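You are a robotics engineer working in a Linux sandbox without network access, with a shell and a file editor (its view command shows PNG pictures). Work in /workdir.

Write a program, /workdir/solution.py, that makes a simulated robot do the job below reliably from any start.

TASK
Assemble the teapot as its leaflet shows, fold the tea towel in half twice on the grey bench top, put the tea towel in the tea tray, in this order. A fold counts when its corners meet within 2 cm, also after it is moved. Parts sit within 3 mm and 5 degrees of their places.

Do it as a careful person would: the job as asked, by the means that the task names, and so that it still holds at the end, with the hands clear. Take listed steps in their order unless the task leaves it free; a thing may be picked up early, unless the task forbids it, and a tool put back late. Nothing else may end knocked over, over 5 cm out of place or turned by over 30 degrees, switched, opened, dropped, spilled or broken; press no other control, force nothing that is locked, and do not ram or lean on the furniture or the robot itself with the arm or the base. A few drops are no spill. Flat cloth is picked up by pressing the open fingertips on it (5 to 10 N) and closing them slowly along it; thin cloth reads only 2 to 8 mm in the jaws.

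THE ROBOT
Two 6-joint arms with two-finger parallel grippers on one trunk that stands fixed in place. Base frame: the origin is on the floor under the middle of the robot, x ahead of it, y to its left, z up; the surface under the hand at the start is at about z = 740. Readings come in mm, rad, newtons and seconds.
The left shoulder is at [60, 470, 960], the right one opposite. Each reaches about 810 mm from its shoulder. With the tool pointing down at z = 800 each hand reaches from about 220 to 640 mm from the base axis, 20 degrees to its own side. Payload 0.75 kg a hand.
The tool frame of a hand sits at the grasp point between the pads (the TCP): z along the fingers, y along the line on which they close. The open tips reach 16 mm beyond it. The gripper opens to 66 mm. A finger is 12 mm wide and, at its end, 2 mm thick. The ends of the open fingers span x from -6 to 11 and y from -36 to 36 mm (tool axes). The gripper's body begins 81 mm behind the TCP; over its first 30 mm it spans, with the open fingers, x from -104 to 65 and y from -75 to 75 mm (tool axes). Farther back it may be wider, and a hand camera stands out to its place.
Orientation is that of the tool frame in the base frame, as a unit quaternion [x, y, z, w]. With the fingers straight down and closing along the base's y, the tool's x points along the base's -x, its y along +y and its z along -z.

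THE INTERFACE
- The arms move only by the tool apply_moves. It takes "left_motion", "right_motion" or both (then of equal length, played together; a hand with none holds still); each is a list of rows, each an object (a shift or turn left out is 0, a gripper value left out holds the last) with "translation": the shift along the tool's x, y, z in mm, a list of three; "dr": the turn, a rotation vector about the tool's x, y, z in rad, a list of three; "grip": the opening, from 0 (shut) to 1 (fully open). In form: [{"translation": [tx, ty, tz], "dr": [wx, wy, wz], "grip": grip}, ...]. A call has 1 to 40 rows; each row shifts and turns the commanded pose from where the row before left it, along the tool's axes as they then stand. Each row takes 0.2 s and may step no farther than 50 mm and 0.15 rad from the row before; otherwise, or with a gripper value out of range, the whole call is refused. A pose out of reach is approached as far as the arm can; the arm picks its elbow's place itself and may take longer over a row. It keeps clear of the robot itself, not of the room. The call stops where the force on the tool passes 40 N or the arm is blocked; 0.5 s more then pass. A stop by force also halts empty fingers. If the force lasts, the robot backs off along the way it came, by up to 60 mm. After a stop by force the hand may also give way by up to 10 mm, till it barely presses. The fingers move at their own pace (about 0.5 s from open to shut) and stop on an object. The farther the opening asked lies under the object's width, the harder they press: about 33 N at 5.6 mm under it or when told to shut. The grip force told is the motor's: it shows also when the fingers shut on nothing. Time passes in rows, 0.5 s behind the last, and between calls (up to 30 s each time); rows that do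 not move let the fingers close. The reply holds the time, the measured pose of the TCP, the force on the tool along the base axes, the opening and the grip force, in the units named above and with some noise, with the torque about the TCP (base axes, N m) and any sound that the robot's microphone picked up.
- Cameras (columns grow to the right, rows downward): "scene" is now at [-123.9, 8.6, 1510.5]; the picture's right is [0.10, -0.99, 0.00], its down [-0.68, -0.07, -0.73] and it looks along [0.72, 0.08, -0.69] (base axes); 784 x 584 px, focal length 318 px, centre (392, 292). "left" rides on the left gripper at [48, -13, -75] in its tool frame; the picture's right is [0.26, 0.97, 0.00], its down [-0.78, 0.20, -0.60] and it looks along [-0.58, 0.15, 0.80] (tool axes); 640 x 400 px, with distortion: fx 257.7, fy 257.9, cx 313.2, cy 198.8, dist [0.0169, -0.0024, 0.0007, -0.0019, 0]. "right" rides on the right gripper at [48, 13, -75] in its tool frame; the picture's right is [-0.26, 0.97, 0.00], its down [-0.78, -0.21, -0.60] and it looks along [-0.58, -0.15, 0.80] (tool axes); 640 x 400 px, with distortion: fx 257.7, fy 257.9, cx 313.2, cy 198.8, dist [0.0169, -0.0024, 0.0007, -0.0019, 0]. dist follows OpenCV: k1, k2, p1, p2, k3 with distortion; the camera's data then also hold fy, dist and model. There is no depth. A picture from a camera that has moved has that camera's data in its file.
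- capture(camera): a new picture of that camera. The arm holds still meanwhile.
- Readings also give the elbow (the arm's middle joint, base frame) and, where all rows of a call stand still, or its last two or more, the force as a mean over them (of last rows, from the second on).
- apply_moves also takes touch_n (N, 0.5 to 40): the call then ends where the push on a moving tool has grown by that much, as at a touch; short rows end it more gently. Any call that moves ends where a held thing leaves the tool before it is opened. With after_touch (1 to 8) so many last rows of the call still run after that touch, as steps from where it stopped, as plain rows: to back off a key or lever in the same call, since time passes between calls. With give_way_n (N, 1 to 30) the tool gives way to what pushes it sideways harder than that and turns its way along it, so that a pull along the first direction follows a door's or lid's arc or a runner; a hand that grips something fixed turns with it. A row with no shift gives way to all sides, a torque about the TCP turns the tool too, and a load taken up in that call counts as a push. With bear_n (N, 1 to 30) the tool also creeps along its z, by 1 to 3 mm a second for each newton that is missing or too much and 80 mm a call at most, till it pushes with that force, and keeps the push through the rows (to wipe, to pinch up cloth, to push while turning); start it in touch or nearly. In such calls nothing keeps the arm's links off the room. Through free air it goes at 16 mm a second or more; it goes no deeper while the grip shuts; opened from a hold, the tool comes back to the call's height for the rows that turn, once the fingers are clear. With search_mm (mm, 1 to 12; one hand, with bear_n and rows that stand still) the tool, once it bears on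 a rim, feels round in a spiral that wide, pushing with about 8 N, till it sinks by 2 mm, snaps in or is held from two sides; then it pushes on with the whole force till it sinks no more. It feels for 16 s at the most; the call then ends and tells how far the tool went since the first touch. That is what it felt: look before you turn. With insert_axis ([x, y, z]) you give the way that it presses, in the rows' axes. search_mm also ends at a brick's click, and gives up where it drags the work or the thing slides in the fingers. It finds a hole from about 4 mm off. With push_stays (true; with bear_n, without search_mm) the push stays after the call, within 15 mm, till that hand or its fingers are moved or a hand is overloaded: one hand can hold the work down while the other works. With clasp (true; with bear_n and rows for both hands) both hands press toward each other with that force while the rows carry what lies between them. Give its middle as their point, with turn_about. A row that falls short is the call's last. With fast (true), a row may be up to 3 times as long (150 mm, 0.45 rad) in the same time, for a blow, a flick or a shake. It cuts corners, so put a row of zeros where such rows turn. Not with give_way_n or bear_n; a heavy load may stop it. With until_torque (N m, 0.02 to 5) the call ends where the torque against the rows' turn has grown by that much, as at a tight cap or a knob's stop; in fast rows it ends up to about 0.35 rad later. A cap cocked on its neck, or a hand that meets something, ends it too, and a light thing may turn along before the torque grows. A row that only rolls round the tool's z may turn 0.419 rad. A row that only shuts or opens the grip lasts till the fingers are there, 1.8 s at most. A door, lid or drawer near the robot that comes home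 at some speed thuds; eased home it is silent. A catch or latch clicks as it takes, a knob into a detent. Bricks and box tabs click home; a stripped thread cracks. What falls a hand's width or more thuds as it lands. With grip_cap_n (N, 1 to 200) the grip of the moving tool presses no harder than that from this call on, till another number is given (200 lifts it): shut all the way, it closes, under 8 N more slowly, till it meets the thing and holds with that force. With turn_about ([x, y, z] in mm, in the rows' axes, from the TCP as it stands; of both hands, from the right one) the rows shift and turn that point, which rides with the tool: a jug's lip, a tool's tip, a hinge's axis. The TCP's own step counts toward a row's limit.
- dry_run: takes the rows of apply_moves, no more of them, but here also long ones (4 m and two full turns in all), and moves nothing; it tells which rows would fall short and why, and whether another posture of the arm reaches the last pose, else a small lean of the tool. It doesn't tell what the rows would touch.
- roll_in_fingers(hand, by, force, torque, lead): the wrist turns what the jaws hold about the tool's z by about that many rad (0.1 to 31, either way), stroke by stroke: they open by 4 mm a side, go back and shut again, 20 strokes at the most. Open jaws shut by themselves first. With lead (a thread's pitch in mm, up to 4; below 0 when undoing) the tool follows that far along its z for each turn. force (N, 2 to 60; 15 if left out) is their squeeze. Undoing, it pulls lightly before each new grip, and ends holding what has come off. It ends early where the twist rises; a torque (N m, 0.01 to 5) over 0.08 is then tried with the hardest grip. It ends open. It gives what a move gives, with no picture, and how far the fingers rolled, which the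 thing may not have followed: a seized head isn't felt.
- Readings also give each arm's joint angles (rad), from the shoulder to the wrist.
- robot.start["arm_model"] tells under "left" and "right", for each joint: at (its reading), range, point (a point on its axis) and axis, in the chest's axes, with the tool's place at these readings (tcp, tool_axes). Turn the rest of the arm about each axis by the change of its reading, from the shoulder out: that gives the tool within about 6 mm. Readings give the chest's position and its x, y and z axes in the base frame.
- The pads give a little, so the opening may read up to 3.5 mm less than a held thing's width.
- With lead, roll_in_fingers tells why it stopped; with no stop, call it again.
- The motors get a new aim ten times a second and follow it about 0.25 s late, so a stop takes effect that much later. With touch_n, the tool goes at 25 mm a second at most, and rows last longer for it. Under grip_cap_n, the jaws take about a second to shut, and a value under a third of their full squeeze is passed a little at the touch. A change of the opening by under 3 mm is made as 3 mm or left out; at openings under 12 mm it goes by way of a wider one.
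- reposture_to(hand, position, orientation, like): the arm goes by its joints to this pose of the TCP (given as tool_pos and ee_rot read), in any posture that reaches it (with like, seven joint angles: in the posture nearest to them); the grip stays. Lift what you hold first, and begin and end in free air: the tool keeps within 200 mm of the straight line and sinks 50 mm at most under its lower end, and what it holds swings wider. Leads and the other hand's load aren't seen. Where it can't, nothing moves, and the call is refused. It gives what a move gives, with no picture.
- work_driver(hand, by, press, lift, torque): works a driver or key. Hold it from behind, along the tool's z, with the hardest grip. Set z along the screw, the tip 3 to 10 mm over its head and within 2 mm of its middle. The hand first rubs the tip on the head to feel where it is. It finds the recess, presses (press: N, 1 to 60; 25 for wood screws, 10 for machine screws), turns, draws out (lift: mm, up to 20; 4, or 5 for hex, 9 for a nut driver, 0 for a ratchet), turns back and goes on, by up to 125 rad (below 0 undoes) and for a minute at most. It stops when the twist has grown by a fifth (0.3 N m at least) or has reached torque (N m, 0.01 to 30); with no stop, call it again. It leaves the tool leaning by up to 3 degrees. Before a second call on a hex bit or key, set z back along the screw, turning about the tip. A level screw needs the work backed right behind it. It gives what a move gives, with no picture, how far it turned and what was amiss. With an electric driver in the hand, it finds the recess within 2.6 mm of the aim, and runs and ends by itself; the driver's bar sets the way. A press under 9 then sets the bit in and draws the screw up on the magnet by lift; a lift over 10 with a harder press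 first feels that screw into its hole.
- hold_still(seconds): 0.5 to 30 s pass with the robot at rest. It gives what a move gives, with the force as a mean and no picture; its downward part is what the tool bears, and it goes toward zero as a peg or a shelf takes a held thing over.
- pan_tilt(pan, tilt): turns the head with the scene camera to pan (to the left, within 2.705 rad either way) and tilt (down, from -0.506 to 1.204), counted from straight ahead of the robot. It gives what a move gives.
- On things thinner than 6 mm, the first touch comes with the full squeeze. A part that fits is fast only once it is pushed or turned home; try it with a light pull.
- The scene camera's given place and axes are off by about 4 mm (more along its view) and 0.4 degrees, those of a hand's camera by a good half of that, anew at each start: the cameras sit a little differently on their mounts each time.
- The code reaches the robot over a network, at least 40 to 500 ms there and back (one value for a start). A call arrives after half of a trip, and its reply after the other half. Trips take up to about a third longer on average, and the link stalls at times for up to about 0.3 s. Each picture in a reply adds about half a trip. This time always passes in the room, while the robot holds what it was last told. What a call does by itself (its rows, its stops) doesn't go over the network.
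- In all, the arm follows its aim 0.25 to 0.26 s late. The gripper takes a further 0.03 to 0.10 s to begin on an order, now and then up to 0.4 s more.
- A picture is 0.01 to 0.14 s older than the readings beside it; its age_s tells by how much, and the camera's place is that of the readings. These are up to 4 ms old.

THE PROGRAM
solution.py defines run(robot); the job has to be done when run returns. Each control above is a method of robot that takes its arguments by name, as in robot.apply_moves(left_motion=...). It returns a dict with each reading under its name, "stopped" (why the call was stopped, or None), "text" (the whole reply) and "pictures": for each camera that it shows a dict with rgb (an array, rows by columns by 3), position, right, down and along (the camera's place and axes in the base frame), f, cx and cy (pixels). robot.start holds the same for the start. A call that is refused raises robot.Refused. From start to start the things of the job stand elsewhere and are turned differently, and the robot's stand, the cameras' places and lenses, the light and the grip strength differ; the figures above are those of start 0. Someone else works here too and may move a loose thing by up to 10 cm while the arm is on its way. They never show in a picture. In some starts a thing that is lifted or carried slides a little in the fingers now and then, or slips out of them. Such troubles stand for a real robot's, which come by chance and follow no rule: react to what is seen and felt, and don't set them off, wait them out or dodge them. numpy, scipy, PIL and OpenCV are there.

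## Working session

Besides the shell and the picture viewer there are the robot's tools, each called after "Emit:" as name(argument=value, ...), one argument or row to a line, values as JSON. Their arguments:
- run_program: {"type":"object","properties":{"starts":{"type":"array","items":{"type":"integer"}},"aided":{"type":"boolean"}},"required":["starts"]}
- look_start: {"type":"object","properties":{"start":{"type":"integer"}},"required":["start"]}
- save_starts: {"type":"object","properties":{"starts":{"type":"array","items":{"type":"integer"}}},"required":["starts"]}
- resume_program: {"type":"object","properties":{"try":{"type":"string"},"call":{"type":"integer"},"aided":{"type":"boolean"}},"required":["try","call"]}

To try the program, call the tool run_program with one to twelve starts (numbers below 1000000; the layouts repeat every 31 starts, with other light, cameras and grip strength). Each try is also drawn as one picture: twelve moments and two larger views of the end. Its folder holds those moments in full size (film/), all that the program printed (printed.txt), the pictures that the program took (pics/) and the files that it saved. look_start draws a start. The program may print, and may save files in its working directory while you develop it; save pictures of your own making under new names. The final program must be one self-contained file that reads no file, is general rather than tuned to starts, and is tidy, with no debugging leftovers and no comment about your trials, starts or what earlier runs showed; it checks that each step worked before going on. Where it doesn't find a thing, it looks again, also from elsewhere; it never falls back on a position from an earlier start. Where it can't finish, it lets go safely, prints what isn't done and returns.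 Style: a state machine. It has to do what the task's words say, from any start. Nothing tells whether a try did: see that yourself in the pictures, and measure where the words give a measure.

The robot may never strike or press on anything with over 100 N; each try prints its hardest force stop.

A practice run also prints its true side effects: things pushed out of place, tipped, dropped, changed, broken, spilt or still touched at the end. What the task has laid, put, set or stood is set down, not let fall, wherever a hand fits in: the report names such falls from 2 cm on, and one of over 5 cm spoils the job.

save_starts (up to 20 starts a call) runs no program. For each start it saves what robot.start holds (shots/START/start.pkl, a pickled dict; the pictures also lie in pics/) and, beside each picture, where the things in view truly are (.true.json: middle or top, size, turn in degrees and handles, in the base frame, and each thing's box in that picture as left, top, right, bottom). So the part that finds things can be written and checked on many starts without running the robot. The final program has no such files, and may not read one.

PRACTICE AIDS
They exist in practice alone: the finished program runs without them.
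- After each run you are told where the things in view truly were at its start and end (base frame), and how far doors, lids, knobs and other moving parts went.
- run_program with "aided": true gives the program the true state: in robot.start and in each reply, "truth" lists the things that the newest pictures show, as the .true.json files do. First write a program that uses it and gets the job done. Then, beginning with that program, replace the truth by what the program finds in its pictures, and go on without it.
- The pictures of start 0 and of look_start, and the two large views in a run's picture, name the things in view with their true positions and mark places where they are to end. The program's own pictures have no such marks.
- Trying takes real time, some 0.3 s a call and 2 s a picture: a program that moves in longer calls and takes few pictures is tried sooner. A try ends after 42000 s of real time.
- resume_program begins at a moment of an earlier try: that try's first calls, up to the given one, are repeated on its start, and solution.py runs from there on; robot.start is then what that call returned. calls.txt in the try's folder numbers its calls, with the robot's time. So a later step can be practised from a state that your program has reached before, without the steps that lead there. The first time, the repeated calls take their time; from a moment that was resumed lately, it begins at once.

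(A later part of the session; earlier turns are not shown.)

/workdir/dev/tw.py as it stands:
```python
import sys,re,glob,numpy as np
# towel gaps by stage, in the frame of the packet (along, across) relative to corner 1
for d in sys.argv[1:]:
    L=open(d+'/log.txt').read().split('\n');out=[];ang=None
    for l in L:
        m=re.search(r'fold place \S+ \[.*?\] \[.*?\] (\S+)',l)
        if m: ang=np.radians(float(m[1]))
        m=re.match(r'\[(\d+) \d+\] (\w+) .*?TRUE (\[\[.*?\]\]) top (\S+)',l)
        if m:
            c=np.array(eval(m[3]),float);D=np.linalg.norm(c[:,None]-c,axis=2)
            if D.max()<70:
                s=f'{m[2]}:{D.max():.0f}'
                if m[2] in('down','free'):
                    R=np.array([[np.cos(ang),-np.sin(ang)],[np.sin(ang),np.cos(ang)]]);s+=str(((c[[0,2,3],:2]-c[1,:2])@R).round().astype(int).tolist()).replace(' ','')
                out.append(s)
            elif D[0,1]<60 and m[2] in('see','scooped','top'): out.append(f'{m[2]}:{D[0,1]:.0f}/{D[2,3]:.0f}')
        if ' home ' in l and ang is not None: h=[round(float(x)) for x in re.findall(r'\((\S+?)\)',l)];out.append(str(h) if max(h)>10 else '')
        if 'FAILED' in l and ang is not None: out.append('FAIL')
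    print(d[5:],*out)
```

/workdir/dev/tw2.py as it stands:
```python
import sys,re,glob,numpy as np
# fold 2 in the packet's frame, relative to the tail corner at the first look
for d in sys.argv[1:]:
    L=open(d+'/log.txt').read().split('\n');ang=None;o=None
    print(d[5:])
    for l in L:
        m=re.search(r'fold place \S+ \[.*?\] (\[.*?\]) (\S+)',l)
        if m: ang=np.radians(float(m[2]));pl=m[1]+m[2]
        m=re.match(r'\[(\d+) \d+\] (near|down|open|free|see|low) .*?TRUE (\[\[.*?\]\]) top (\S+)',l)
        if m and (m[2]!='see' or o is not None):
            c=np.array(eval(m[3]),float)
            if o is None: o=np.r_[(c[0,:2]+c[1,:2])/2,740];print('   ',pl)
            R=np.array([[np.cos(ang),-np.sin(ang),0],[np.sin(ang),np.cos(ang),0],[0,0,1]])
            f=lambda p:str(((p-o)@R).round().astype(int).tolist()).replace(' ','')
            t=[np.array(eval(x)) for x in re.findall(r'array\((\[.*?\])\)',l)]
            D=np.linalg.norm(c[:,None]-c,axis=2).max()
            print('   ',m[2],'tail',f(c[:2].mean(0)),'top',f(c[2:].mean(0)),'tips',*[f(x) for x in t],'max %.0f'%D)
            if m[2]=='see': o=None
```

```bash
cd /workdir && python dev/tw.py runs/057_start* ; python dev/tw2.py runs/057_start*; ls runs/057_start47 runs/057_start50; cat dev/lg.sh; cat dev/mont.py
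```

```text
057_start43 see:7/12 see:8/10 scooped:8/8 top:8/9 down:44[[5,-4],[-29,-3],[-18,-3]] open:14 free:14[[5,-5],[-7,-6],[-2,-7]] see:14 see:14 shut:17 pinched:17 towing:27 towed:24 see:24 [18, 31, 35, 15]
057_start46 see:9/41 see:10/41 FAIL see:10/41 FAIL see:10/41 FAIL see:10/41 FAIL see:10/41 FAIL see:10/41 FAIL
057_start47 see:8/12 see:8/12 scooped:7/14 top:7/14 down:53[[7,-3],[-16,-5],[-7,-6]] open:12 free:12[[7,-3],[4,-9],[3,-11]] see:12 see:11 shut:9 pinched:9 towing:10 towed:9 see:9 FAIL see:9 FAIL see:9 FAIL see:9 FAIL see:9 FAIL see:9 FAIL
057_start48 see:9/11 see:9/12 scooped:9/12 top:9/15 down:37[[8,-4],[-8,-14],[-2,-11]] open:19 free:19[[8,-4],[7,-13],[9,-17]] see:19 see:17 shut:15 pinched:15 towing:19 towed:21 see:19 [26, 33, 33, 22]
057_start49 see:8/12 see:8/14 see:8/14 scooped:8/7 top:8/7 down:43[[6,-5],[-16,-7],[-8,-7]] see:7/71 see:7/71 towing:25 towed:25 see:21 [29, 40, 25, 15]
057_start50
057_start51 see:8/15 see:8/15 scooped:8/26 scooped:8/11 top:8/11 down:58[[6,-3],[-22,-21],[0,-12]] open:32 free:34[[6,-3],[10,-27],[10,-32]] see:34 see:35 shut:34 pinched:34 towing:28 towed:28 see:28 [35, 33, 24, 20]
057_start52 see:9/11 see:9/11 scooped:8/11 top:9/10 down:47[[7,-5],[-19,-12],[-13,-13]] open:43 free:21[[6,-5],[13,-12],[15,-14]] see:21 see:21 shut:21 pinched:21 towing:14 towed:15 see:16 [47, 21, 3, 12] see:16 [28, 34, 32, 23]
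057_start53 see:10/12 see:9/12 scooped:9/6 top:9/6 down:40[[6,-7],[-12,-7],[-10,-10]] open:17 free:17[[6,-7],[-4,-15],[-3,-17]] see:17 see:17 shut:14 pinched:14 towing:14 towed:12 see:12 [21, 31, 33, 14]
057_start54 see:8/11 see:8/12 scooped:8/10 top:9/9 down:40[[6,-4],[-9,-5],[-8,-8]] open:12 free:12[[6,-4],[1,-10],[2,-12]] see:12 see:12 shut:9 pinched:9 towing:16 towed:15 see:14 [32, 36, 20, 19]
057_start59 see:9/12 see:15/12 FAIL see:15/12 FAIL see:15/12 see:15/12 scooped:15/6 top:14/9 down:31[[14,-1],[-15,-6],[-15,-6]] open:34 free:20[[14,-1],[11,-7],[19,-6]] see:20 see:19 shut:19 pinched:19 towing:20 towed:20 see:20 [15, 23, 35, 15]
057_start60 see:8/11 see:7/11 scooped:7/6 top:8/9 down:48[[6,-3],[-14,5],[-11,3]] open:31 free:12[[7,-3],[8,-4],[10,-5]] see:12 see:12 shut:12 pinched:12 towing:15 towed:14 see:13 [7, 17, 36, 10] see:13 [28, 29, 36, 30]
057_start43
    [410.  10. 741.]-30.00
    near tail [0,0,2] top [-141,-23,140] tips [-136,86,144] [-138,9,134] max 199
    down tail [0,0,2] top [-25,-1,30] tips [-41,109,35] [-31,29,30] max 44
    open tail [0,0,2] top [-7,-4,8] tips [-41,113,36] [-19,34,44] max 14
    free tail [0,0,2] top [-7,-4,8] tips [-49,144,60] [9,32,17] max 14
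    see tail [0,0,2] top [-7,-4,8] tips max 14
057_start46
057_start47
    [390.   0. 741.]-35.00
    near tail [0,0,2] top [-123,-17,150] tips [-127,98,144] [-127,22,139] max 200
    down tail [0,0,2] top [-15,-4,44] tips [-36,110,41] [-30,32,34] max 53
    open tail [0,0,2] top [0,-9,4] tips [-35,118,44] [-19,36,44] max 12
    free tail [0,0,2] top [0,-9,4] tips [-46,147,63] [9,33,23] max 12
    see tail [0,0,2] top [0,-9,4] tips max 12
057_start48
    [410.   0. 741.]-30.00
    near tail [0,0,2] top [-124,-22,143] tips [-129,100,146] [-130,22,136] max 196
    down tail [0,-1,2] top [-9,-11,31] tips [-35,105,39] [-30,30,31] max 37
    open tail [0,0,2] top [3,-14,3] tips [-33,118,39] [-15,31,41] max 19
    free tail [0,0,2] top [3,-14,3] tips [-41,148,63] [11,31,20] max 19
    see tail [0,0,2] top [3,-14,3] tips max 19
057_start49
    [390.   0. 741.]-35.00
    near tail [0,0,2] top [-132,-19,146] tips [-137,94,144] [-135,17,139] max 198
    down tail [0,0,2] top [-15,-5,39] tips [-33,108,43] [-29,29,34] max 43
    open tail [0,0,2] top [-28,-4,8] tips [-30,111,47] [-19,33,44] max 71
    free tail [0,0,2] top [-28,-4,8] tips [-43,142,60] [12,29,21] max 71
    see tail [0,0,2] top [-28,-4,8] tips max 71
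057_start50
057_start51
    [390.   0. 741.]-35.00
    near tail [0,0,2] top [-107,-26,146] tips [-134,82,146] [-134,15,138] max 187
    down tail [-1,-1,2] top [-15,-16,42] tips [-43,96,40] [-40,29,34] max 58
    open tail [-1,-1,2] top [5,-20,17] tips [-33,149,41] [-21,26,41] max 32
    free tail [-1,-1,2] top [6,-29,2] tips [-44,177,61] [7,31,28] max 34
    see tail [-1,-1,2] top [6,-29,2] tips max 34
057_start52
    [410.  60. 741.]-30.00
    near tail [0,0,2] top [-122,-14,144] tips [-125,107,145] [-129,31,135] max 194
    down tail [0,-1,2] top [-19,-11,37] tips [-30,107,40] [-31,33,31] max 47
    open tail [-1,-1,2] top [-3,-5,37] tips [-25,125,45] [-17,34,42] max 43
    free tail [-1,-1,2] top [10,-12,2] tips [-31,155,63] [13,31,18] max 21
    see tail [-1,-1,2] top [10,-12,2] tips max 21
057_start53
    [390.   0. 741.]-35.00
    near tail [0,0,2] top [-125,-25,140] tips [-133,89,144] [-133,10,138] max 193
    down tail [0,0,2] top [-14,-5,35] tips [-38,104,38] [-31,28,36] max 40
    open tail [0,0,2] top [-7,-12,3] tips [-37,110,38] [-22,29,43] max 17
    free tail [0,0,2] top [-7,-12,3] tips [-43,140,63] [11,32,24] max 17
    see tail [0,0,2] top [-7,-12,3] tips max 17
057_start54
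    [390.   0. 741.]-35.00
    near tail [0,0,2] top [-122,-20,139] tips [-130,99,145] [-130,21,134] max 189
    down tail [0,0,2] top [-12,-4,36] tips [-36,110,41] [-29,34,36] max 40
    open tail [0,0,2] top [-2,-9,4] tips [-35,115,41] [-18,34,42] max 12
    free tail [0,0,2] top [-2,-9,4] tips [-44,146,62] [10,34,24] max 12
    see tail [0,0,2] top [-2,-9,4] tips max 12
057_start59
    [410.  30. 741.]-30.00
    near tail [0,0,2] top [-123,-16,128] tips [-126,100,146] [-129,20,120] max 184
    down tail [4,1,3] top [-18,-4,16] tips [-30,110,43] [-27,30,17] max 31
    open tail [3,1,2] top [6,1,32] tips [-28,119,46] [-15,32,29] max 34
    free tail [3,1,1] top [11,-6,4] tips [-34,148,68] [16,33,13] max 20
    see tail [3,1,1] top [11,-6,4] tips max 20
057_start60
    [390.   0. 741.]-35.00
    near tail [0,0,2] top [-130,-8,150] tips [-133,99,145] [-132,21,136] max 202
    down tail [0,-1,2] top [-16,5,43] tips [-37,110,38] [-31,32,32] max 48
    open tail [0,0,2] top [0,-2,18] tips [-32,116,48] [-20,35,42] max 31
    free tail [0,0,2] top [5,-3,5] tips [-43,145,61] [9,33,21] max 12
    see tail [0,0,2] top [5,-3,5] tips max 12
runs/057_start47:
calls.txt
film.png
log.txt
printed.txt
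s331_scene_see.png
s346_left_pinched.png
s347_right_pinched.png
s349_left_hanging.png
s350_right_hanging.png
s353_left_laid.png
s354_right_laid.png
s360_scene_see.png
s374_scene_see.png
s390_right_tent.png
s392_right_under.png
s396_left_scooped.png
s397_right_scooped.png
s399_scene_top.png
s400_left_top.png
s401_right_top.png
s404_right_near.png
s407_left_down.png
s408_right_down.png
s410_left_open.png
s411_right_open.png
s413_right_free.png
s418_scene_see.png
s433_scene_see.png
s445_right_pinched.png
s447_scene_towing.png
s448_right_towing.png
s450_right_towed.png
s456_scene_see.png
s462_scene_see.png
s468_scene_see.png
s474_scene_see.png
s480_scene_see.png
s486_scene_see.png
solution.py
state120.pkl
state149.pkl
state170.pkl
state197.pkl
state200.pkl
state203.pkl
state230.pkl
state257.pkl
state280.pkl
state299.pkl
state327.pkl
state331.pkl
state356.pkl
state360.pkl
state370.pkl
state374.pkl
state397.pkl
state414.pkl
state418.pkl
state429.pkl
state433.pkl
state452.pkl
state456.pkl
state458.pkl
state462.pkl
state464.pkl
state468.pkl
state470.pkl
state474.pkl
state476.pkl
state480.pkl
state482.pkl
state486.pkl
state99.pkl
views.pkl

runs/057_start50:
calls.txt
film.png
log.txt
printed.txt
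solution.py
state112.pkl
state138.pkl
state161.pkl
state193.pkl
state220.pkl
state223.pkl
state226.pkl
state253.pkl
state264.pkl
state267.pkl
state282.pkl
state285.pkl
state287.pkl
state289.pkl
state291.pkl
state95.pkl
views.pkl
# lg.sh dir start-pattern end-pattern [exclude]
awk "/$2/{p=1} p&&/$3/{exit} p" runs/$1/log.txt | egrep -v "likeliest|\] (towel|tray|leaflet) |${4:-zzzz}" | sed 's/array//g; s/np.float64//g; s/{}//; s/ open [0-9.]* d01.*d13 [0-9]*//; s/  */ /g; s/741\. //; s/[(),]//g; s/^\[\([0-9]*\) [0-9]*\]/\1/; s/\([0-9][0-9][0-9]\)\.[0-9]*/\1/g' | cut -c1-${W:-190}
import sys,cv2,numpy as np,os
# usage: mont.py out cols scale rot files...
out,cols,sc,rot=sys.argv[1],int(sys.argv[2]),float(sys.argv[3]),int(sys.argv[4])
ims=[]
for f in sys.argv[5:]:
    im=cv2.imread(f)
    if rot and 'scene' not in f: im=im[::-1,::-1].copy()
    if im.shape[1]==784: im=im[100:500,72:712].copy()
    im=cv2.resize(im,(int(640*sc),int(400*sc)),interpolation=cv2.INTER_CUBIC if sc>1 else cv2.INTER_AREA)
    cv2.putText(im,os.path.basename(f)[:-4],(5,15),0,0.5,(0,255,255),1)
    ims.append(im)
while len(ims)%cols: ims.append(ims[0]*0)
cv2.imwrite(out,np.vstack([np.hstack(ims[i:i+cols]) for i in range(0,len(ims),cols)]))
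```

```bash
cd /workdir && grep -n "" runs/057_start50/log.txt | cut -c1-260 | sed -n '40,140p'; cat runs/057_start50/printed.txt | tail -20
```

```text
40:[126 257] likeliest [61, 16, 14, 11, 8, 16, 11, 6, 11, 5, 9, 5, 8, 5, 7, 14, 10, 10, 6, 6]
41:[126 257] hold candle dish 46.20 0.80 [471.7 258.  804.1] 0.43 [0.  0.1 0.1] TRUE [472.0, 258.0, 810.0] z [804.0, 817.0] tilt 0
42:[126 257] stack? 0.80 0.67 [ 1.3 -0.4 -0. ]
43:[128 260] likeliest [54, 16, 13, 14, 7, 12, 10, 6, 10, 5, 11, 5, 7, 7, 8, 13, 9, 8, 5, 5]
44:[128 260] hold candle dish 46.20 0.76 [496.9 242.  773.3] 0.23 [-0.  0.  0.] TRUE [497.0, 242.0, 780.0] z [773.0, 786.0] tilt 0
45:[133 269] lowered [ 0.4 -0.5  0.3] 1.98 [-0.7  0.8  1.6]
46:[137 275] STATE check_part
47:[138 275] likeliest [66, 37, 43, 32, 32, 35, 43, 37, 36, 44]
48:[138 275] seen candle dish 0.88 [498.9 242.7 746. ] 0.01 TRUE [500.0, 242.0, 753.0] z [746.0, 759.0] tilt 0
49:[138 275] SEATED candle dish 0.88 [ 0.1 -0.1  0. ] 0.01 TRUE [500.0, 242.0, 753.0] z [746.0, 759.0] tilt 0 TRUE [499.0, 242.0, 746.0] z [740.0, 753.0] tilt 0
50:[138 275] STATE pick_part
51:[138 275] plan tealight right [350.   33.9 741. ] [(17, 5), (60, 5)]
52:[142 287] likeliest [50]
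53:[142 287] seen tealight 0.85 [ 628.2 -294.9  739.9] 0.07 TRUE [628.0, -295.0, 748.0] z [740.0, 756.0] tilt 0
54:[154 304] likeliest [61, 20, 13, 15, 7, 23, 9, 7, 5, 2, 9, 4, 8, 6, 5, 8, 4, 5, 8, 4]
55:[154 304] hold tealight 36.20 0.82 [ 627.9 -295.2  753.5] 0.15 [ 0.4 -0.3 -0.1] TRUE [628.0, -295.0, 762.0] z [754.0, 770.0] tilt 0
56:[154 304] STATE hand_over
57:[156 310] likeliest [32, 10, 11, 6, 7, 28, 9, 5, 6, 4, 9, 6, 3, 3, 2, 5, 1, 5, 3, 4]
58:[156 310] hold tealight 36.10 0.72 [347.   32.9 759.8] 0.06 [0.7 0.3 0.2] TRUE [347.0, 32.0, 767.0] z [759.0, 776.0] tilt 0
59:[161 319] STATE pick_part
60:[161 319] plan tealight left None [(-56, 0), (-27, 0)]
61:[165 332] likeliest [51]
62:[165 332] seen tealight 0.88 [350.7  34.2 740.8] 0.07 TRUE [351.0, 34.0, 749.0] z [741.0, 757.0] tilt 0
63:[176 348] likeliest [31, 12, 11, 8, 6, 16, 6, 5, 2, 2, 6, 3, 5, 3, 3, 7, 4, 4, 4, 5]
64:[176 348] hold tealight 36.10 0.61 [352.4  33.9 754.5] 0.14 [-0.4  0.3  0.2] TRUE [352.0, 34.0, 763.0] z [755.0, 771.0] tilt 0
65:[176 348] STATE seat_part
66:[178 353] likeliest [33, 13, 10, 14, 10, 36, 17, 15, 14, 8, 34, 14, 13, 8, 8, 17, 7, 9, 10, 7]
67:[178 353] hold tealight 36.10 0.93 [471.5 259.1 807.6] 0.27 [ 0.6 -0.2  2.7] TRUE [472.0, 259.0, 814.0] z [806.0, 822.0] tilt 0
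68:[178 353] stack? 0.75 0.69 [-0.3 -0.  -0. ]
69:[180 355] likeliest [54, 22, 25, 20, 13, 32, 13, 12, 8, 6, 15, 7, 8, 10, 6, 11, 8, 6, 12, 7]
70:[180 355] hold tealight 36.10 0.89 [497.7 242.8 781. ] 0.25 [-0.   0.   0.2] TRUE [498.0, 242.0, 788.0] z [780.0, 796.0] tilt 0
71:[186 365] lowered [ 0.6 -1.3  3.4] 2 [ 0.8 -0.1  0.8]
72:[187 371] circled [-0.2 -0.2 -0.5] [ 3.  -2.4  0.4]
73:[192 378] STATE check_part
74:[193 378] likeliest [71, 29, 28, 28, 26, 27, 36, 47, 44, 48]
75:[193 378] seen tealight 0.97 [498.2 242.9 749.9] 0.04 TRUE [498.0, 242.0, 758.0] z [750.0, 766.0] tilt 0
76:[193 378] SEATED tealight 0.97 [-0.6  0.1 -0.1] 0.04 TRUE [498.0, 242.0, 758.0] z [750.0, 766.0] tilt 0 TRUE [499.0, 242.0, 753.0] z [746.0, 759.0] tilt 0
77:[193 378] STATE pick_part
78:[193 378] plan warmer ring left None [(12, 0), (-42, 0)]
79:[196 382] likeliest [29]
80:[196 382] seen warmer ring 0.70 [635.6 284.4 739.9] 0.12 TRUE [637.0, 284.0, 762.0] z [740.0, 785.0] tilt 0
81:[205 396] likeliest [11, 5, 5, 4, 3, 8, 5, 3, 2, 1, 6, 5, 3, 3, 2, 3, 3, 3, 2, 2]
82:[205 396] hold warmer ring 2.80 0.49 [638.9 286.2 753.5] 0.54 [-2.5  1.4  0. ] TRUE [640.0, 285.0, 776.0] z [753.0, 799.0] tilt 1
83:[205 396] STATE seat_part
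84:[207 399] likeliest [25, 3, 4, 4, 4, 15, 4, 2, 3, 2, 7, 3, 3, 3, 2, 5, 2, 3, 2, 3]
85:[207 399] hold warmer ring 2.80 0.56 [476.  264.4 806.2] 0.26 [-0.1  0.   0.1] TRUE [476.0, 264.0, 829.0] z [806.0, 851.0] tilt 0
86:[207 399] stack? 0.68 0.68 [ 0.2  0.1 -0. ]
87:[209 402] likeliest [33, 4, 6, 4, 3, 17, 4, 3, 2, 2, 11, 4, 3, 4, 2, 8, 4, 4, 4, 3]
88:[209 402] hold warmer ring 2.80 0.63 [498.2 242.7 774.9] 0.29 [-0.  -0.1  0.1] TRUE [498.0, 242.0, 797.0] z [774.0, 820.0] tilt 0
89:[214 411] lowered [ 0.6 -0.4  2.2] 0 [ 0.6 -0.8  0.1]
90:[215 417] circled [-0.3  0.2 -0.2] [ 2.8 -1.2 -2.4]
91:[219 423] STATE check_part
92:[220 423] likeliest [39, 17, 17, 19, 19, 19, 14, 21, 20, 20]
93:[220 423] seen warmer ring 0.71 [497.8 243.6 745.9] 0.04 TRUE [498.0, 243.0, 768.0] z [746.0, 791.0] tilt 0
94:[220 423] SEATED warmer ring 0.71 [-1.2  0.6 -0.1] 0.04 TRUE [498.0, 243.0, 768.0] z [746.0, 791.0] tilt 0 TRUE [499.0, 242.0, 746.0] z [740.0, 753.0] tilt 0
95:[220 423] STATE pick_part
96:[220 423] plan teapot left None [(-2, 0), (-90, 0)]
97:[223 428] likeliest [2]
98:[223 428] seen teapot 0.03 [341.9 329.9 740. ] 0.01 TRUE [349.0, 410.0, 786.0] z [740.0, 832.0] tilt 0
99:[223 428] FAILED the teapot is not where it was
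100:[223 428] STATE look_for_parts
101:[226 434] towel [437.5 -45.  742. ] 88.60 0.46
102:[226 434] tray [ 406.  -397.5  754. ] 70.95 0.56
103:[226 434] leaflet [796.7  76.4 872.5] 95.45 0.63
104:[226 434] around teapot 0.74 [347.6 411.6 740. ] TRUE [349.0, 410.0, 786.0] z [740.0, 832.0] tilt 0
105:[226 434] around strainer 0.64 [517.1 371.4 740. ] TRUE [518.0, 369.0, 773.0] z [740.0, 807.0] tilt 0
106:[226 434] around lid 0.66 [ 754.7 -448.7  740. ] TRUE [753.0, -448.0, 756.0] z [740.0, 772.0] tilt 0
107:[226 434] around warmer ring 0.69 [498.5 245.1 746. ] TRUE [498.0, 243.0, 768.0] z [746.0, 791.0] tilt 0
108:[226 434] STATE pick_part
109:[226 434] plan teapot left None [(-2, 0), (-90, 0)]
110:[229 441] likeliest [62]
111:[229 441] seen teapot 0.86 [348.9 410.  740.2] 0.16 TRUE [349.0, 410.0, 786.0] z [740.0, 832.0] tilt 0
112:[238 454] likeliest [46, 6, 10, 3, 5, 7, 4, 7, 3, 3, 5, 5, 3, 2, 3, 6, 3, 3, 2, 3]
113:[238 454] hold teapot 57.60 0.79 [347.1 410.6 750.8] 0.64 [-0.8  0.3 -0.1] TRUE [348.0, 410.0, 797.0] z [750.0, 843.0] tilt 0
114:[238 454] STATE seat_part
115:[240 458] likeliest [49, 5, 6, 5, 7, 12, 6, 7, 4, 4, 5, 3, 5, 3, 3, 4, 5, 2, 3, 2]
116:[240 458] hold teapot 57.60 0.76 [501.  395.1 813.4] 0.35 [-0.1  0.1 -0.2] TRUE [501.0, 395.0, 859.0] z [811.0, 906.0] tilt 1
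117:[240 458] stack? 0.65 1.00 [-0.2 -0.4 -0. ]
118:[242 462] likeliest [55, 5, 9, 3, 7, 15, 3, 4, 4, 4, 5, 3, 6, 3, 2, 3, 5, 2, 3, 3]
119:[242 462] hold teapot 57.60 0.81 [498.4 244.8 809.2] 0.39 [ 0.1  0.  -0. ] TRUE [499.0, 244.0, 855.0] z [809.0, 901.0] tilt 0
120:[247 471] lowered [-0.5 -0.4  3.1] 0 [ 0.7 -0.9 -1.3]
121:[248 476] circled [-1.2 -0.4  0.4] [ 2.5 -1.4 -0.7]
122:[252 483] STATE check_part
123:[253 483] likeliest [60, 13, 18, 19, 20, 25, 23, 15, 20, 14]
124:[253 483] seen teapot 0.83 [497.9 244.9 785. ] 0.15 TRUE [498.0, 244.0, 831.0] z [785.0, 877.0] tilt 0
125:[253 483] SEATED teapot 0.83 [-1.3  0.1  0. ] 0.15 TRUE [498.0, 244.0, 831.0] z [785.0, 877.0] tilt 0 TRUE [498.0, 243.0, 768.0] z [746.0, 791.0] tilt 0
126:[253 483] STATE pick_part
127:[253 483] plan strainer left None [(-72, 0), (-27, 0)]
128:[256 487] likeliest [29]
129:[256 487] seen strainer 0.59 [517.6 369.8 740. ] 0.02 TRUE [518.0, 369.0, 773.0] z [740.0, 807.0] tilt 0
130:[264 500] TEXT ['stopped in row 6 (left hand): the held thing left the tool; the commanded pose is now the measured one']
131:[264 500] FAILED stopped in row 6 (left hand): the held thing left the tool; the commanded pose is now the measured one
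132:[264 500] STATE look_for_parts
133:[267 506] towel [437.5 -45.  742. ] 88.60 0.46
134:[267 506] tray [ 406.  -397.5  754. ] 70.95 0.56
135:[267 506] leaflet [796.7  78.4 872.5] 95.90 0.59
136:[267 506] around strainer 0.58 [518.7 370.6 740. ] TRUE [519.0, 368.0, 773.0] z [740.0, 807.0] tilt 0
137:[267 506] around lid 0.66 [ 754.7 -448.8  740. ] TRUE [753.0, -448.0, 756.0] z [740.0, 772.0] tilt 0
138:[267 506] around teapot 0.71 [496.2 245.4 785. ] TRUE [498.0, 244.0, 831.0] z [785.0, 877.0] tilt 0
139:[267 506] STATE pick_part
140:[267 506] plan strainer left None [(-72, 0), (-27, 0)]
pick_part: the teapot is not where it was
pick_part: stopped in row 6 (left hand): the held thing left the tool; the commanded pose is now the measured one
seat_part: stopped in row 5 (left hand): the held thing left the tool; the commanded pose is now the measured one
look_for_parts: the strainer is not to be seen
look_for_parts: the strainer is not to be seen
look_for_parts: the strainer is not to be seen
look_for_parts: the strainer is not to be seen
Not done: assemble the teapot; fold the tea towel; fold it again; put it in the tea tray
```

```bash
cd /workdir && grep -n "" runs/057_start50/log.txt | cut -c1-260 | sed -n '140,175p'; sed -n '255,290p' runs/057_start50/calls.txt | cut -c1-200; grep -l "left the tool" runs/*/log.txt | while read f; do echo $f $(grep -B3 "FAILED.*left the tool" $f | grep -E "plan|hold " | cut -c1-80 | tr '\n' ' '); done
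```

```text
140:[267 506] plan strainer left None [(-72, 0), (-27, 0)]
141:[270 513] likeliest [28]
142:[270 513] seen strainer 0.55 [519.3 369.2 740. ] 0.02 TRUE [519.0, 368.0, 773.0] z [740.0, 807.0] tilt 0
143:[281 529] likeliest [13, 9, 6, 5, 4, 5, 6, 2, 4, 2, 4, 3, 4, 4, 3, 12, 4, 7, 5, 2]
144:[281 529] hold strainer 56.30 0.39 [517.8 369.4 753.6] 0.25 [-0.6 -0.4 -0.1] TRUE [518.0, 369.0, 787.0] z [753.0, 821.0] tilt 0
145:[281 529] STATE seat_part
146:[282 532] TEXT ['stopped in row 5 (left hand): the held thing left the tool; the commanded pose is now the measured one']
147:[282 532] FAILED stopped in row 5 (left hand): the held thing left the tool; the commanded pose is now the measured one
148:[282 532] STATE look_for_parts
149:[285 538] towel [439.  -46.5 742. ] 88.60 0.47
150:[285 538] tray [ 407.5 -399.   754. ] 70.50 0.63
151:[285 538] leaflet [798.3  77.  872.5] 94.55 0.58
152:[285 538] around strainer 0.34 [394.8 329.3 740. ] TRUE [456.0, 345.0, 767.0] z [727.0, 808.0] tilt 85
153:[285 538] FAILED the strainer is not to be seen
154:[285 538] STATE look_for_parts
155:[287 541] towel [437.5 -51.  742. ] 87.25 0.44
156:[287 541] tray [ 407.5 -397.5  754. ] 70.95 0.53
157:[287 541] leaflet [799.8  78.5 872.5] 94.55 0.58
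158:[287 541] around strainer 0.33 [395.4 330.9 740. ] TRUE [456.0, 345.0, 767.0] z [727.0, 808.0] tilt 85
159:[287 541] FAILED the strainer is not to be seen
160:[287 541] STATE look_for_parts
161:[289 544] towel [437.5 -45.  742. ] 88.60 0.45
162:[289 544] tray [ 406.  -397.5  754. ] 70.95 0.56
163:[289 544] leaflet [796.6  77.4 872.5] 96.35 0.59
164:[289 544] around strainer 0.32 [395.3 332.3 740. ] TRUE [456.0, 345.0, 767.0] z [727.0, 808.0] tilt 85
165:[289 544] FAILED the strainer is not to be seen
166:[289 544] STATE look_for_parts
167:[291 547] towel [439.  -46.5 742. ] 88.15 0.47
168:[291 547] tray [ 407.5 -399.   754. ] 70.95 0.64
169:[291 547] leaflet [798.3  77.  872.5] 94.55 0.62
170:[291 547] around strainer 0.36 [394.5 332.4 740. ] TRUE [456.0, 345.0, 767.0] z [727.0, 808.0] tilt 85
171:[291 547] FAILED the strainer is not to be seen
172:[291 547] STATE give_up
255 486.9 s apply_moves
256 486.9 s capture
257 488.0 s apply_moves
258 490.0 s apply_moves
259 491.3 s apply_moves
260 492.7 s apply_moves
261 494.1 s apply_moves
262 496.0 s apply_moves
263 498.2 s apply_moves
264 499.9 s apply_moves
265 505.3 s apply_moves
266 506.3 s pan_tilt
267 506.4 s capture
268 508.4 s apply_moves
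269 513.4 s apply_moves
270 513.5 s capture
271 514.6 s apply_moves
272 516.5 s apply_moves
273 517.9 s apply_moves
274 519.2 s apply_moves
275 520.6 s apply_moves
276 522.5 s apply_moves
277 523.9 s apply_moves
278 525.2 s apply_moves
279 527.3 s apply_moves
280 529.1 s apply_moves
281 529.1 s capture
282 531.7 s apply_moves
283 537.1 s apply_moves
284 538.4 s pan_tilt
285 538.4 s capture
286 541.4 s pan_tilt
287 541.5 s capture
288 544.3 s pan_tilt
289 544.3 s capture
290 547.4 s pan_tilt
runs/012_start19/log.txt [100 255] hold candle dish 45.50 0.74 [357.4 32.6 759. ] 0.44 [-1.3 0.1 -0. ]
runs/018_start25/log.txt
runs/030_start25/log.txt
runs/031_start25/log.txt
runs/033_start25/log.txt
runs/035_start25/log.txt
runs/048_start25/log.txt
runs/050_start36/log.txt [133 320] hold candle dish 46.40 0.77 [354.5 32.1 752.7] 0.05 [-0.6 0.1 0.3]
runs/050_start40/log.txt
runs/050_start42/log.txt
runs/050_start58/log.txt
runs/051_start42/log.txt
runs/055_start31/log.txt
runs/055_start33/log.txt [187 381] hold warmer ring 3.40 0.39 [598.5 521.6 753.7] 0.28 [-0.3 0.6 0.1] T
runs/055_start34/log.txt
runs/055_start40/log.txt [302 595] hold lid 16.70 0.80 [ 631.8 -319.4 752.9] 0.25 [-0.5 -0.1 -0. ] TRUE
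runs/057_start47/log.txt
runs/057_start48/log.txt [389 733] hold lid 16.60 0.73 [356.1 50.9 752.3] 0.67 [0.3 0.1 0. ] TRUE [352.0
runs/057_start49/log.txt
runs/057_start50/log.txt [281 529] hold strainer 56.30 0.39 [517.8 369.4 753.6] 0.25 [-0.6 -0.4 -0.1] TRU
runs/057_start51/log.txt [308 596] hold lid 16.80 0.73 [ 660.1 -139.9 747. ] 0.84 [ 0.3 -0. -0.4] TRUE
runs/057_start60/log.txt [288 552] hold lid 16.80 0.64 [ 752.9 -281.6 750.4] 0.27 [ 0.2 -0.1 -0.5] TRUE
```

View /workdir/runs/057_start50/film.png

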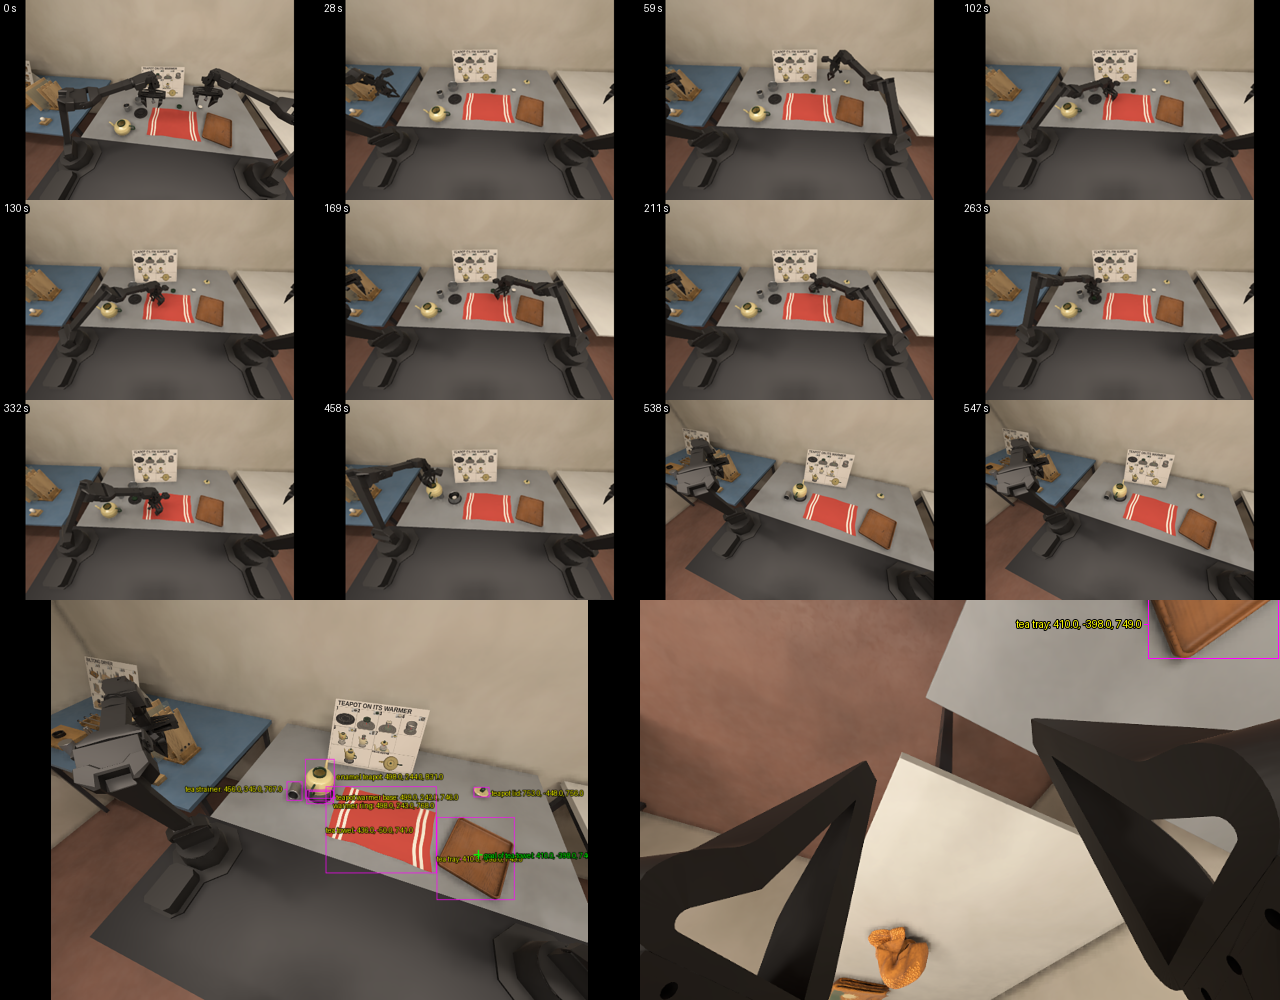

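```bash
cd /workdir && for f in runs/05[0-7]*/log.txt runs/01*/log.txt; do if grep -q "FAILED.*left the tool" $f; then echo "== $f"; grep -E "plan |hold |FAILED|TEXT|around (dish|candle|tealight|warmer|strainer|lid)|SEATED" $f | grep -B4 -A5 "FAILED.*left the tool" | grep -v "FAILED.*left" | cut -c1-170; fi; done | head -150
```

```text
== runs/050_start36/log.txt
[113 277] hold candle dish 46.00 0.70 [348.7  31.  760.5] 6.09 [0.3 0.2 0.2] TRUE [350.0, 33.0, 767.0] z [758.0, 776.0] tilt 5
[118 288] plan candle dish left None [(-57, 0), (-24, 0)]
[133 320] hold candle dish 46.40 0.77 [354.5  32.1 752.7] 0.05 [-0.6  0.1  0.3] TRUE [352.0, 33.0, 759.0] z [753.0, 766.0] tilt 0
[134 325] TEXT ['stopped in row 12 (left hand): the held thing left the tool; the commanded pose is now the measured one']
[137 332] around warmer base 0.65 [507.2 272.8 740. ] TRUE [507.0, 274.0, 746.0] z [740.0, 753.0] tilt 0
[137 332] around candle dish 0.61 [419.2 173.5 740. ] TRUE [418.0, 173.0, 748.0] z [741.0, 755.0] tilt 1
[137 332] around tealight 0.78 [ 612.8 -165.6  740. ] TRUE [613.0, -166.0, 748.0] z [740.0, 756.0] tilt 0
[137 332] around warmer ring 0.61 [594.5 456.4 740. ] TRUE [595.0, 458.0, 762.0] z [740.0, 785.0] tilt 0
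[137 332] around strainer 0.71 [467.1 503.  740. ] TRUE [468.0, 505.0, 773.0] z [740.0, 807.0] tilt 0
== runs/050_start58/log.txt
[138 340] hold candle dish 46.20 0.70 [478.9 262.8 771.2] 0.37 [ 0.  0. -0.] TRUE [477.0, 261.0, 778.0] z [772.0, 785.0] tilt 0
[149 361] SEATED candle dish 0.87 [-0.8 -1.1  2.4] 5.99 TRUE [484.0, 258.0, 755.0] z [745.0, 764.0] tilt 5 TRUE [485.0, 259.0, 746.0] z [740.0, 753.0] tilt 0
[149 361] plan candle dish left None [(-26, 0), (-26, 0)]
[157 379] TEXT ['stopped in row 4 (left hand): the held thing left the tool; the commanded pose is now the measured one']
[159 382] hold candle dish 45.80 0.78 [532.5 389.2 757. ] 0.82 [-1.4  0.1  8.1] TRUE [532.0, 387.0, 763.0] z [755.0, 771.0] tilt 3
[167 401] around warmer base 0.67 [485.6 259.3 740. ] TRUE [485.0, 258.0, 746.0] z [740.0, 753.0] tilt 0
[167 401] around candle dish 0.57 [528.7 386.3 740. ] TRUE [532.0, 388.0, 747.0] z [740.0, 753.0] tilt 0
[167 401] around tealight 0.88 [ 621.9 -416.1  740. ] TRUE [621.0, -415.0, 748.0] z [740.0, 756.0] tilt 0
[167 401] around warmer ring 0.63 [614.5 304.5 740. ] TRUE [618.0, 305.0, 762.0] z [740.0, 785.0] tilt 0
== runs/055_start33/log.txt
[176 362] SEATED tealight 0.95 [ 1.2 -0.5  0. ] 0.01 TRUE [485.0, 340.0, 758.0] z [750.0, 766.0] tilt 0 TRUE [485.0, 341.0, 753.0] z [746.0, 759.0] tilt 0
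[176 362] plan warmer ring left None [(5, 0), (-17, 0)]
[187 381] hold warmer ring 3.40 0.39 [598.5 521.6 753.7] 0.28 [-0.3  0.6  0.1] TRUE [598.0, 521.0, 776.0] z [753.0, 799.0] tilt 0
[188 384] TEXT ['stopped in row 7 (left hand): the held thing left the tool; the commanded pose is now the measured one']
[191 389] around warmer ring 0.60 [558.4 476.9 740. ] TRUE [562.0, 477.0, 762.0] z [740.0, 785.0] tilt 0
[191 389] around strainer 0.62 [442.8 471.1 740. ] TRUE [444.0, 470.0, 773.0] z [740.0, 807.0] tilt 0
[191 389] around lid 0.62 [ 703.7 -249.6  740. ] TRUE [704.0, -249.0, 756.0] z [740.0, 772.0] tilt 0
[191 389] around warmer base 0.63 [480.2 340.9 740. ] TRUE [484.0, 341.0, 746.0] z [740.0, 753.0] tilt 0
[191 389] plan warmer ring left None [(1, 0), (-17, 0)]
== runs/055_start40/log.txt
[111 236] hold candle dish 46.90 0.76 [ 645.4 -465.2  753.7] 0.44 [-1.4 -0.2  0.6] TRUE [645.0, -467.0, 761.0] z [754.0, 768.0] tilt 1
[113 245] hold candle dish 46.90 0.75 [376.8  58.  760.7] 0.80 [-0.3 -0.   0.4] TRUE [376.0, 58.0, 768.0] z [762.0, 775.0] tilt 1
[118 255] plan candle dish left None [(-53, 0), (-23, 0)]
[131 283] TEXT ['stopped in row 6 (left hand): the held thing left the tool; the commanded pose is now the measured one']
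[134 290] around candle dish 0.64 [382.5  56.5 741. ] TRUE [384.0, 56.0, 747.0] z [741.0, 754.0] tilt 0
[134 290] around tealight 0.88 [ 606.3 -211.5  740. ] TRUE [607.0, -210.0, 748.0] z [740.0, 756.0] tilt 0
[134 290] around warmer ring 0.67 [685.7 411.5 740. ] TRUE [685.0, 412.0, 762.0] z [740.0, 785.0] tilt 0
[134 290] around strainer 0.69 [503.8 441.8 740. ] TRUE [504.0, 442.0, 773.0] z [740.0, 807.0] tilt 0
[134 290] around lid 0.73 [ 630.2 -320.8  740. ] TRUE [631.0, -320.0, 756.0] z [740.0, 772.0] tilt 0
--
[288 567] SEATED strainer 0.60 [ 0.8 -0.8  0.1] 0.03 TRUE [528.0, 274.0, 855.0] z [822.0, 889.0] tilt 0 TRUE [528.0, 274.0, 831.0] z [785.0, 877.0] tilt 0
[288 567] plan lid right [380.   57.5 741. ] [(15, 10), (58, 10)]
[302 595] hold lid 16.70 0.80 [ 631.8 -319.4  752.9] 0.25 [-0.5 -0.1 -0. ] TRUE [632.0, -320.0, 769.0] z [753.0, 785.0] tilt 0
[303 598] TEXT ['stopped in row 6 (right hand): the held thing left the tool; the commanded pose is now the measured one']
[306 604] around lid 0.68 [ 608.  -281.9  740. ] TRUE [609.0, -281.0, 756.0] z [740.0, 772.0] tilt 0
[306 604] plan lid right [350.   28.5 741. ] [(19, 0), (60, 0)]
[316 624] hold lid 16.80 0.88 [ 609.1 -281.3  751.2] 0.09 [ 0.1 -0.1 -0.4] TRUE [609.0, -282.0, 767.0] z [751.0, 783.0] tilt 0
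[318 630] hold lid 16.80 0.90 [346.2  30.6 762.1] 0.39 [ 0.1  0.  -0.2] TRUE [346.0, 31.0, 778.0] z [762.0, 794.0] tilt 0
[323 640] plan lid left None [(-58, 0), (-24, 0)]
== runs/057_start48/log.txt
[370 696] hold lid 16.90 0.89 [348.2  45.  760.8] 0.66 [ 0.   0.  -0.1] TRUE [350.0, 46.0, 777.0] z [761.0, 793.0] tilt 0
[375 705] plan lid left None [(-55, 5), (-11, 5)]
[389 733] hold lid 16.60 0.73 [356.1  50.9 752.3] 0.67 [0.3 0.1 0. ] TRUE [352.0, 49.0, 768.0] z [752.0, 785.0] tilt 0
[390 736] TEXT ['stopped in row 6 (left hand): the held thing left the tool; the commanded pose is now the measured one']
[393 742] around lid 0.77 [385.5  89.3 740. ] TRUE [385.0, 89.0, 757.0] z [741.0, 773.0] tilt 0
[393 742] plan lid left None [(-49, 5), (-12, 5)]
[405 765] hold lid 16.90 0.78 [387.7  91.2 752.1] 0.45 [-0.2  0.1 -0. ] TRUE [384.0, 90.0, 768.0] z [752.0, 785.0] tilt 0
[407 770] hold lid 16.90 0.68 [581.5 357.2 940. ] 0.19 [ 0.2 -0.   0.2] TRUE [581.0, 356.0, 956.0] z [939.0, 972.0] tilt 0
[409 773] hold lid 16.90 0.81 [614.  355.4 910.3] 0.04 [-0.1  0.   0.2] TRUE [612.0, 354.0, 926.0] z [909.0, 942.0] tilt 0
== runs/057_start50/log.txt
[242 462] hold teapot 57.60 0.81 [498.4 244.8 809.2] 0.39 [ 0.1  0.  -0. ] TRUE [499.0, 244.0, 855.0] z [809.0, 901.0] tilt 0
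[253 483] SEATED teapot 0.83 [-1.3  0.1  0. ] 0.15 TRUE [498.0, 244.0, 831.0] z [785.0, 877.0] tilt 0 TRUE [498.0, 243.0, 768.0] z [746.0, 791.0] tilt 0
[253 483] plan strainer left None [(-72, 0), (-27, 0)]
[264 500] TEXT ['stopped in row 6 (left hand): the held thing left the tool; the commanded pose is now the measured one']
[267 506] around strainer 0.58 [518.7 370.6 740. ] TRUE [519.0, 368.0, 773.0] z [740.0, 807.0] tilt 0
[267 506] around lid 0.66 [ 754.7 -448.8  740. ] TRUE [753.0, -448.0, 756.0] z [740.0, 772.0] tilt 0
[267 506] plan strainer left None [(-72, 0), (-27, 0)]
[281 529] hold strainer 56.30 0.39 [517.8 369.4 753.6] 0.25 [-0.6 -0.4 -0.1] TRUE [518.0, 369.0, 787.0] z [753.0, 821.0] tilt 0
[282 532] TEXT ['stopped in row 5 (left hand): the held thing left the tool; the commanded pose is now the measured one']
[285 538] around strainer 0.34 [394.8 329.3 740. ] TRUE [456.0, 345.0, 767.0] z [727.0, 808.0] tilt 85
[285 538] FAILED the strainer is not to be seen
[287 541] around strainer 0.33 [395.4 330.9 740. ] TRUE [456.0, 345.0, 767.0] z [727.0, 808.0] tilt 85
[287 541] FAILED the strainer is not to be seen
[289 544] around strainer 0.32 [395.3 332.3 740. ] TRUE [456.0, 345.0, 767.0] z [727.0, 808.0] tilt 85
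== runs/057_start51/log.txt
[293 563] SEATED strainer 0.61 [-0.9  0.2  0. ] 0.01 TRUE [483.0, 290.0, 855.0] z [822.0, 889.0] tilt 0 TRUE [483.0, 290.0, 831.0] z [785.0, 877.0] tilt 0
[293 563] plan lid right [380.   60.9 741. ] [(29, 30), (59, 30)]
[308 596] hold lid 16.80 0.73 [ 660.1 -139.9  747. ] 0.84 [ 0.3 -0.  -0.4] TRUE [661.0, -141.0, 763.0] z [746.0, 780.0] tilt 1
[309 599] TEXT ['stopped in row 6 (right hand): the held thing left the tool; the commanded pose is now the measured one']
[312 606] around lid 0.69 [ 626.  -106.5  740. ] TRUE [626.0, -107.0, 756.0] z [740.0, 772.0] tilt 0
[312 606] plan lid right [380.   62.4 741. ] [(33, 25), (59, 25)]
[323 628] hold lid 16.80 0.72 [ 623.8 -107.4  749.6] 0.88 [ 0.3  0.1 -0.4] TRUE [624.0, -108.0, 766.0] z [749.0, 782.0] tilt 1
[325 633] hold lid 16.80 0.82 [382.3  64.2 764.9] 1.17 [ 0.  -0.  -0.1] TRUE [382.0, 64.0, 781.0] z [764.0, 798.0] tilt 1
[330 643] plan lid left None [(-52, 0), (-23, 0)]
== runs/057_start60/log.txt
[274 524] SEATED strainer 0.62 [-0.1  0.2  0.1] 0.02 TRUE [493.0, 289.0, 855.0] z [822.0, 889.0] tilt 0 TRUE [492.0, 289.0, 831.0] z [785.0, 877.0] tilt 0
[274 524] plan lid right [290.    0.5 741. ] [(15, 40), (109, 40)]
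[288 552] hold lid 16.80 0.64 [ 752.9 -281.6  750.4] 0.27 [ 0.2 -0.1 -0.5] TRUE [754.0, -283.0, 766.0] z [750.0, 782.0] tilt 0
[289 555] TEXT ['stopped in row 6 (right hand): the held thing left the tool; the commanded pose is now the measured one']
[292 562] around lid 0.68 [ 720.8 -261.9  740. ] TRUE [720.0, -262.0, 756.0] z [740.0, 772.0] tilt 0
[292 562] plan lid right [290.    0.5 741. ] [(18, 30), (64, 30)]
[305 585] hold lid 16.80 0.70 [ 716.9 -262.   748.1] 0.48 [ 0.3 -0.  -0.5] TRUE [718.0, -263.0, 764.0] z [747.0, 780.0] tilt 0
[307 592] hold lid 16.80 0.82 [288.3   0.8 755.3] 0.21 [3.2 0.2 4.6] TRUE [289.0, 0.0, 771.0] z [755.0, 788.0] tilt 1
[312 602] plan lid left None [(-64, 0), (-23, 0)]
== runs/012_start19/log.txt
[80 216] hold candle dish 45.50 0.47 [348.6  30.8 760.6] 1.39 [ 0.1  1.3 -0.1] TRUE [356.0, 34.0, 763.0] z [755.0, 772.0] tilt 4
[85 225] plan candle dish left None [(-57, 0), (-27, 0)]
[100 255] hold candle dish 45.50 0.74 [357.4  32.6 759. ] 0.44 [-1.3  0.1 -0. ] TRUE [356.0, 32.0, 766.0] z [759.0, 772.0] tilt 0
[101 258] TEXT ['stopped in row 6 (left hand): the held thing left the tool; the commanded pose is now the measured one']
```

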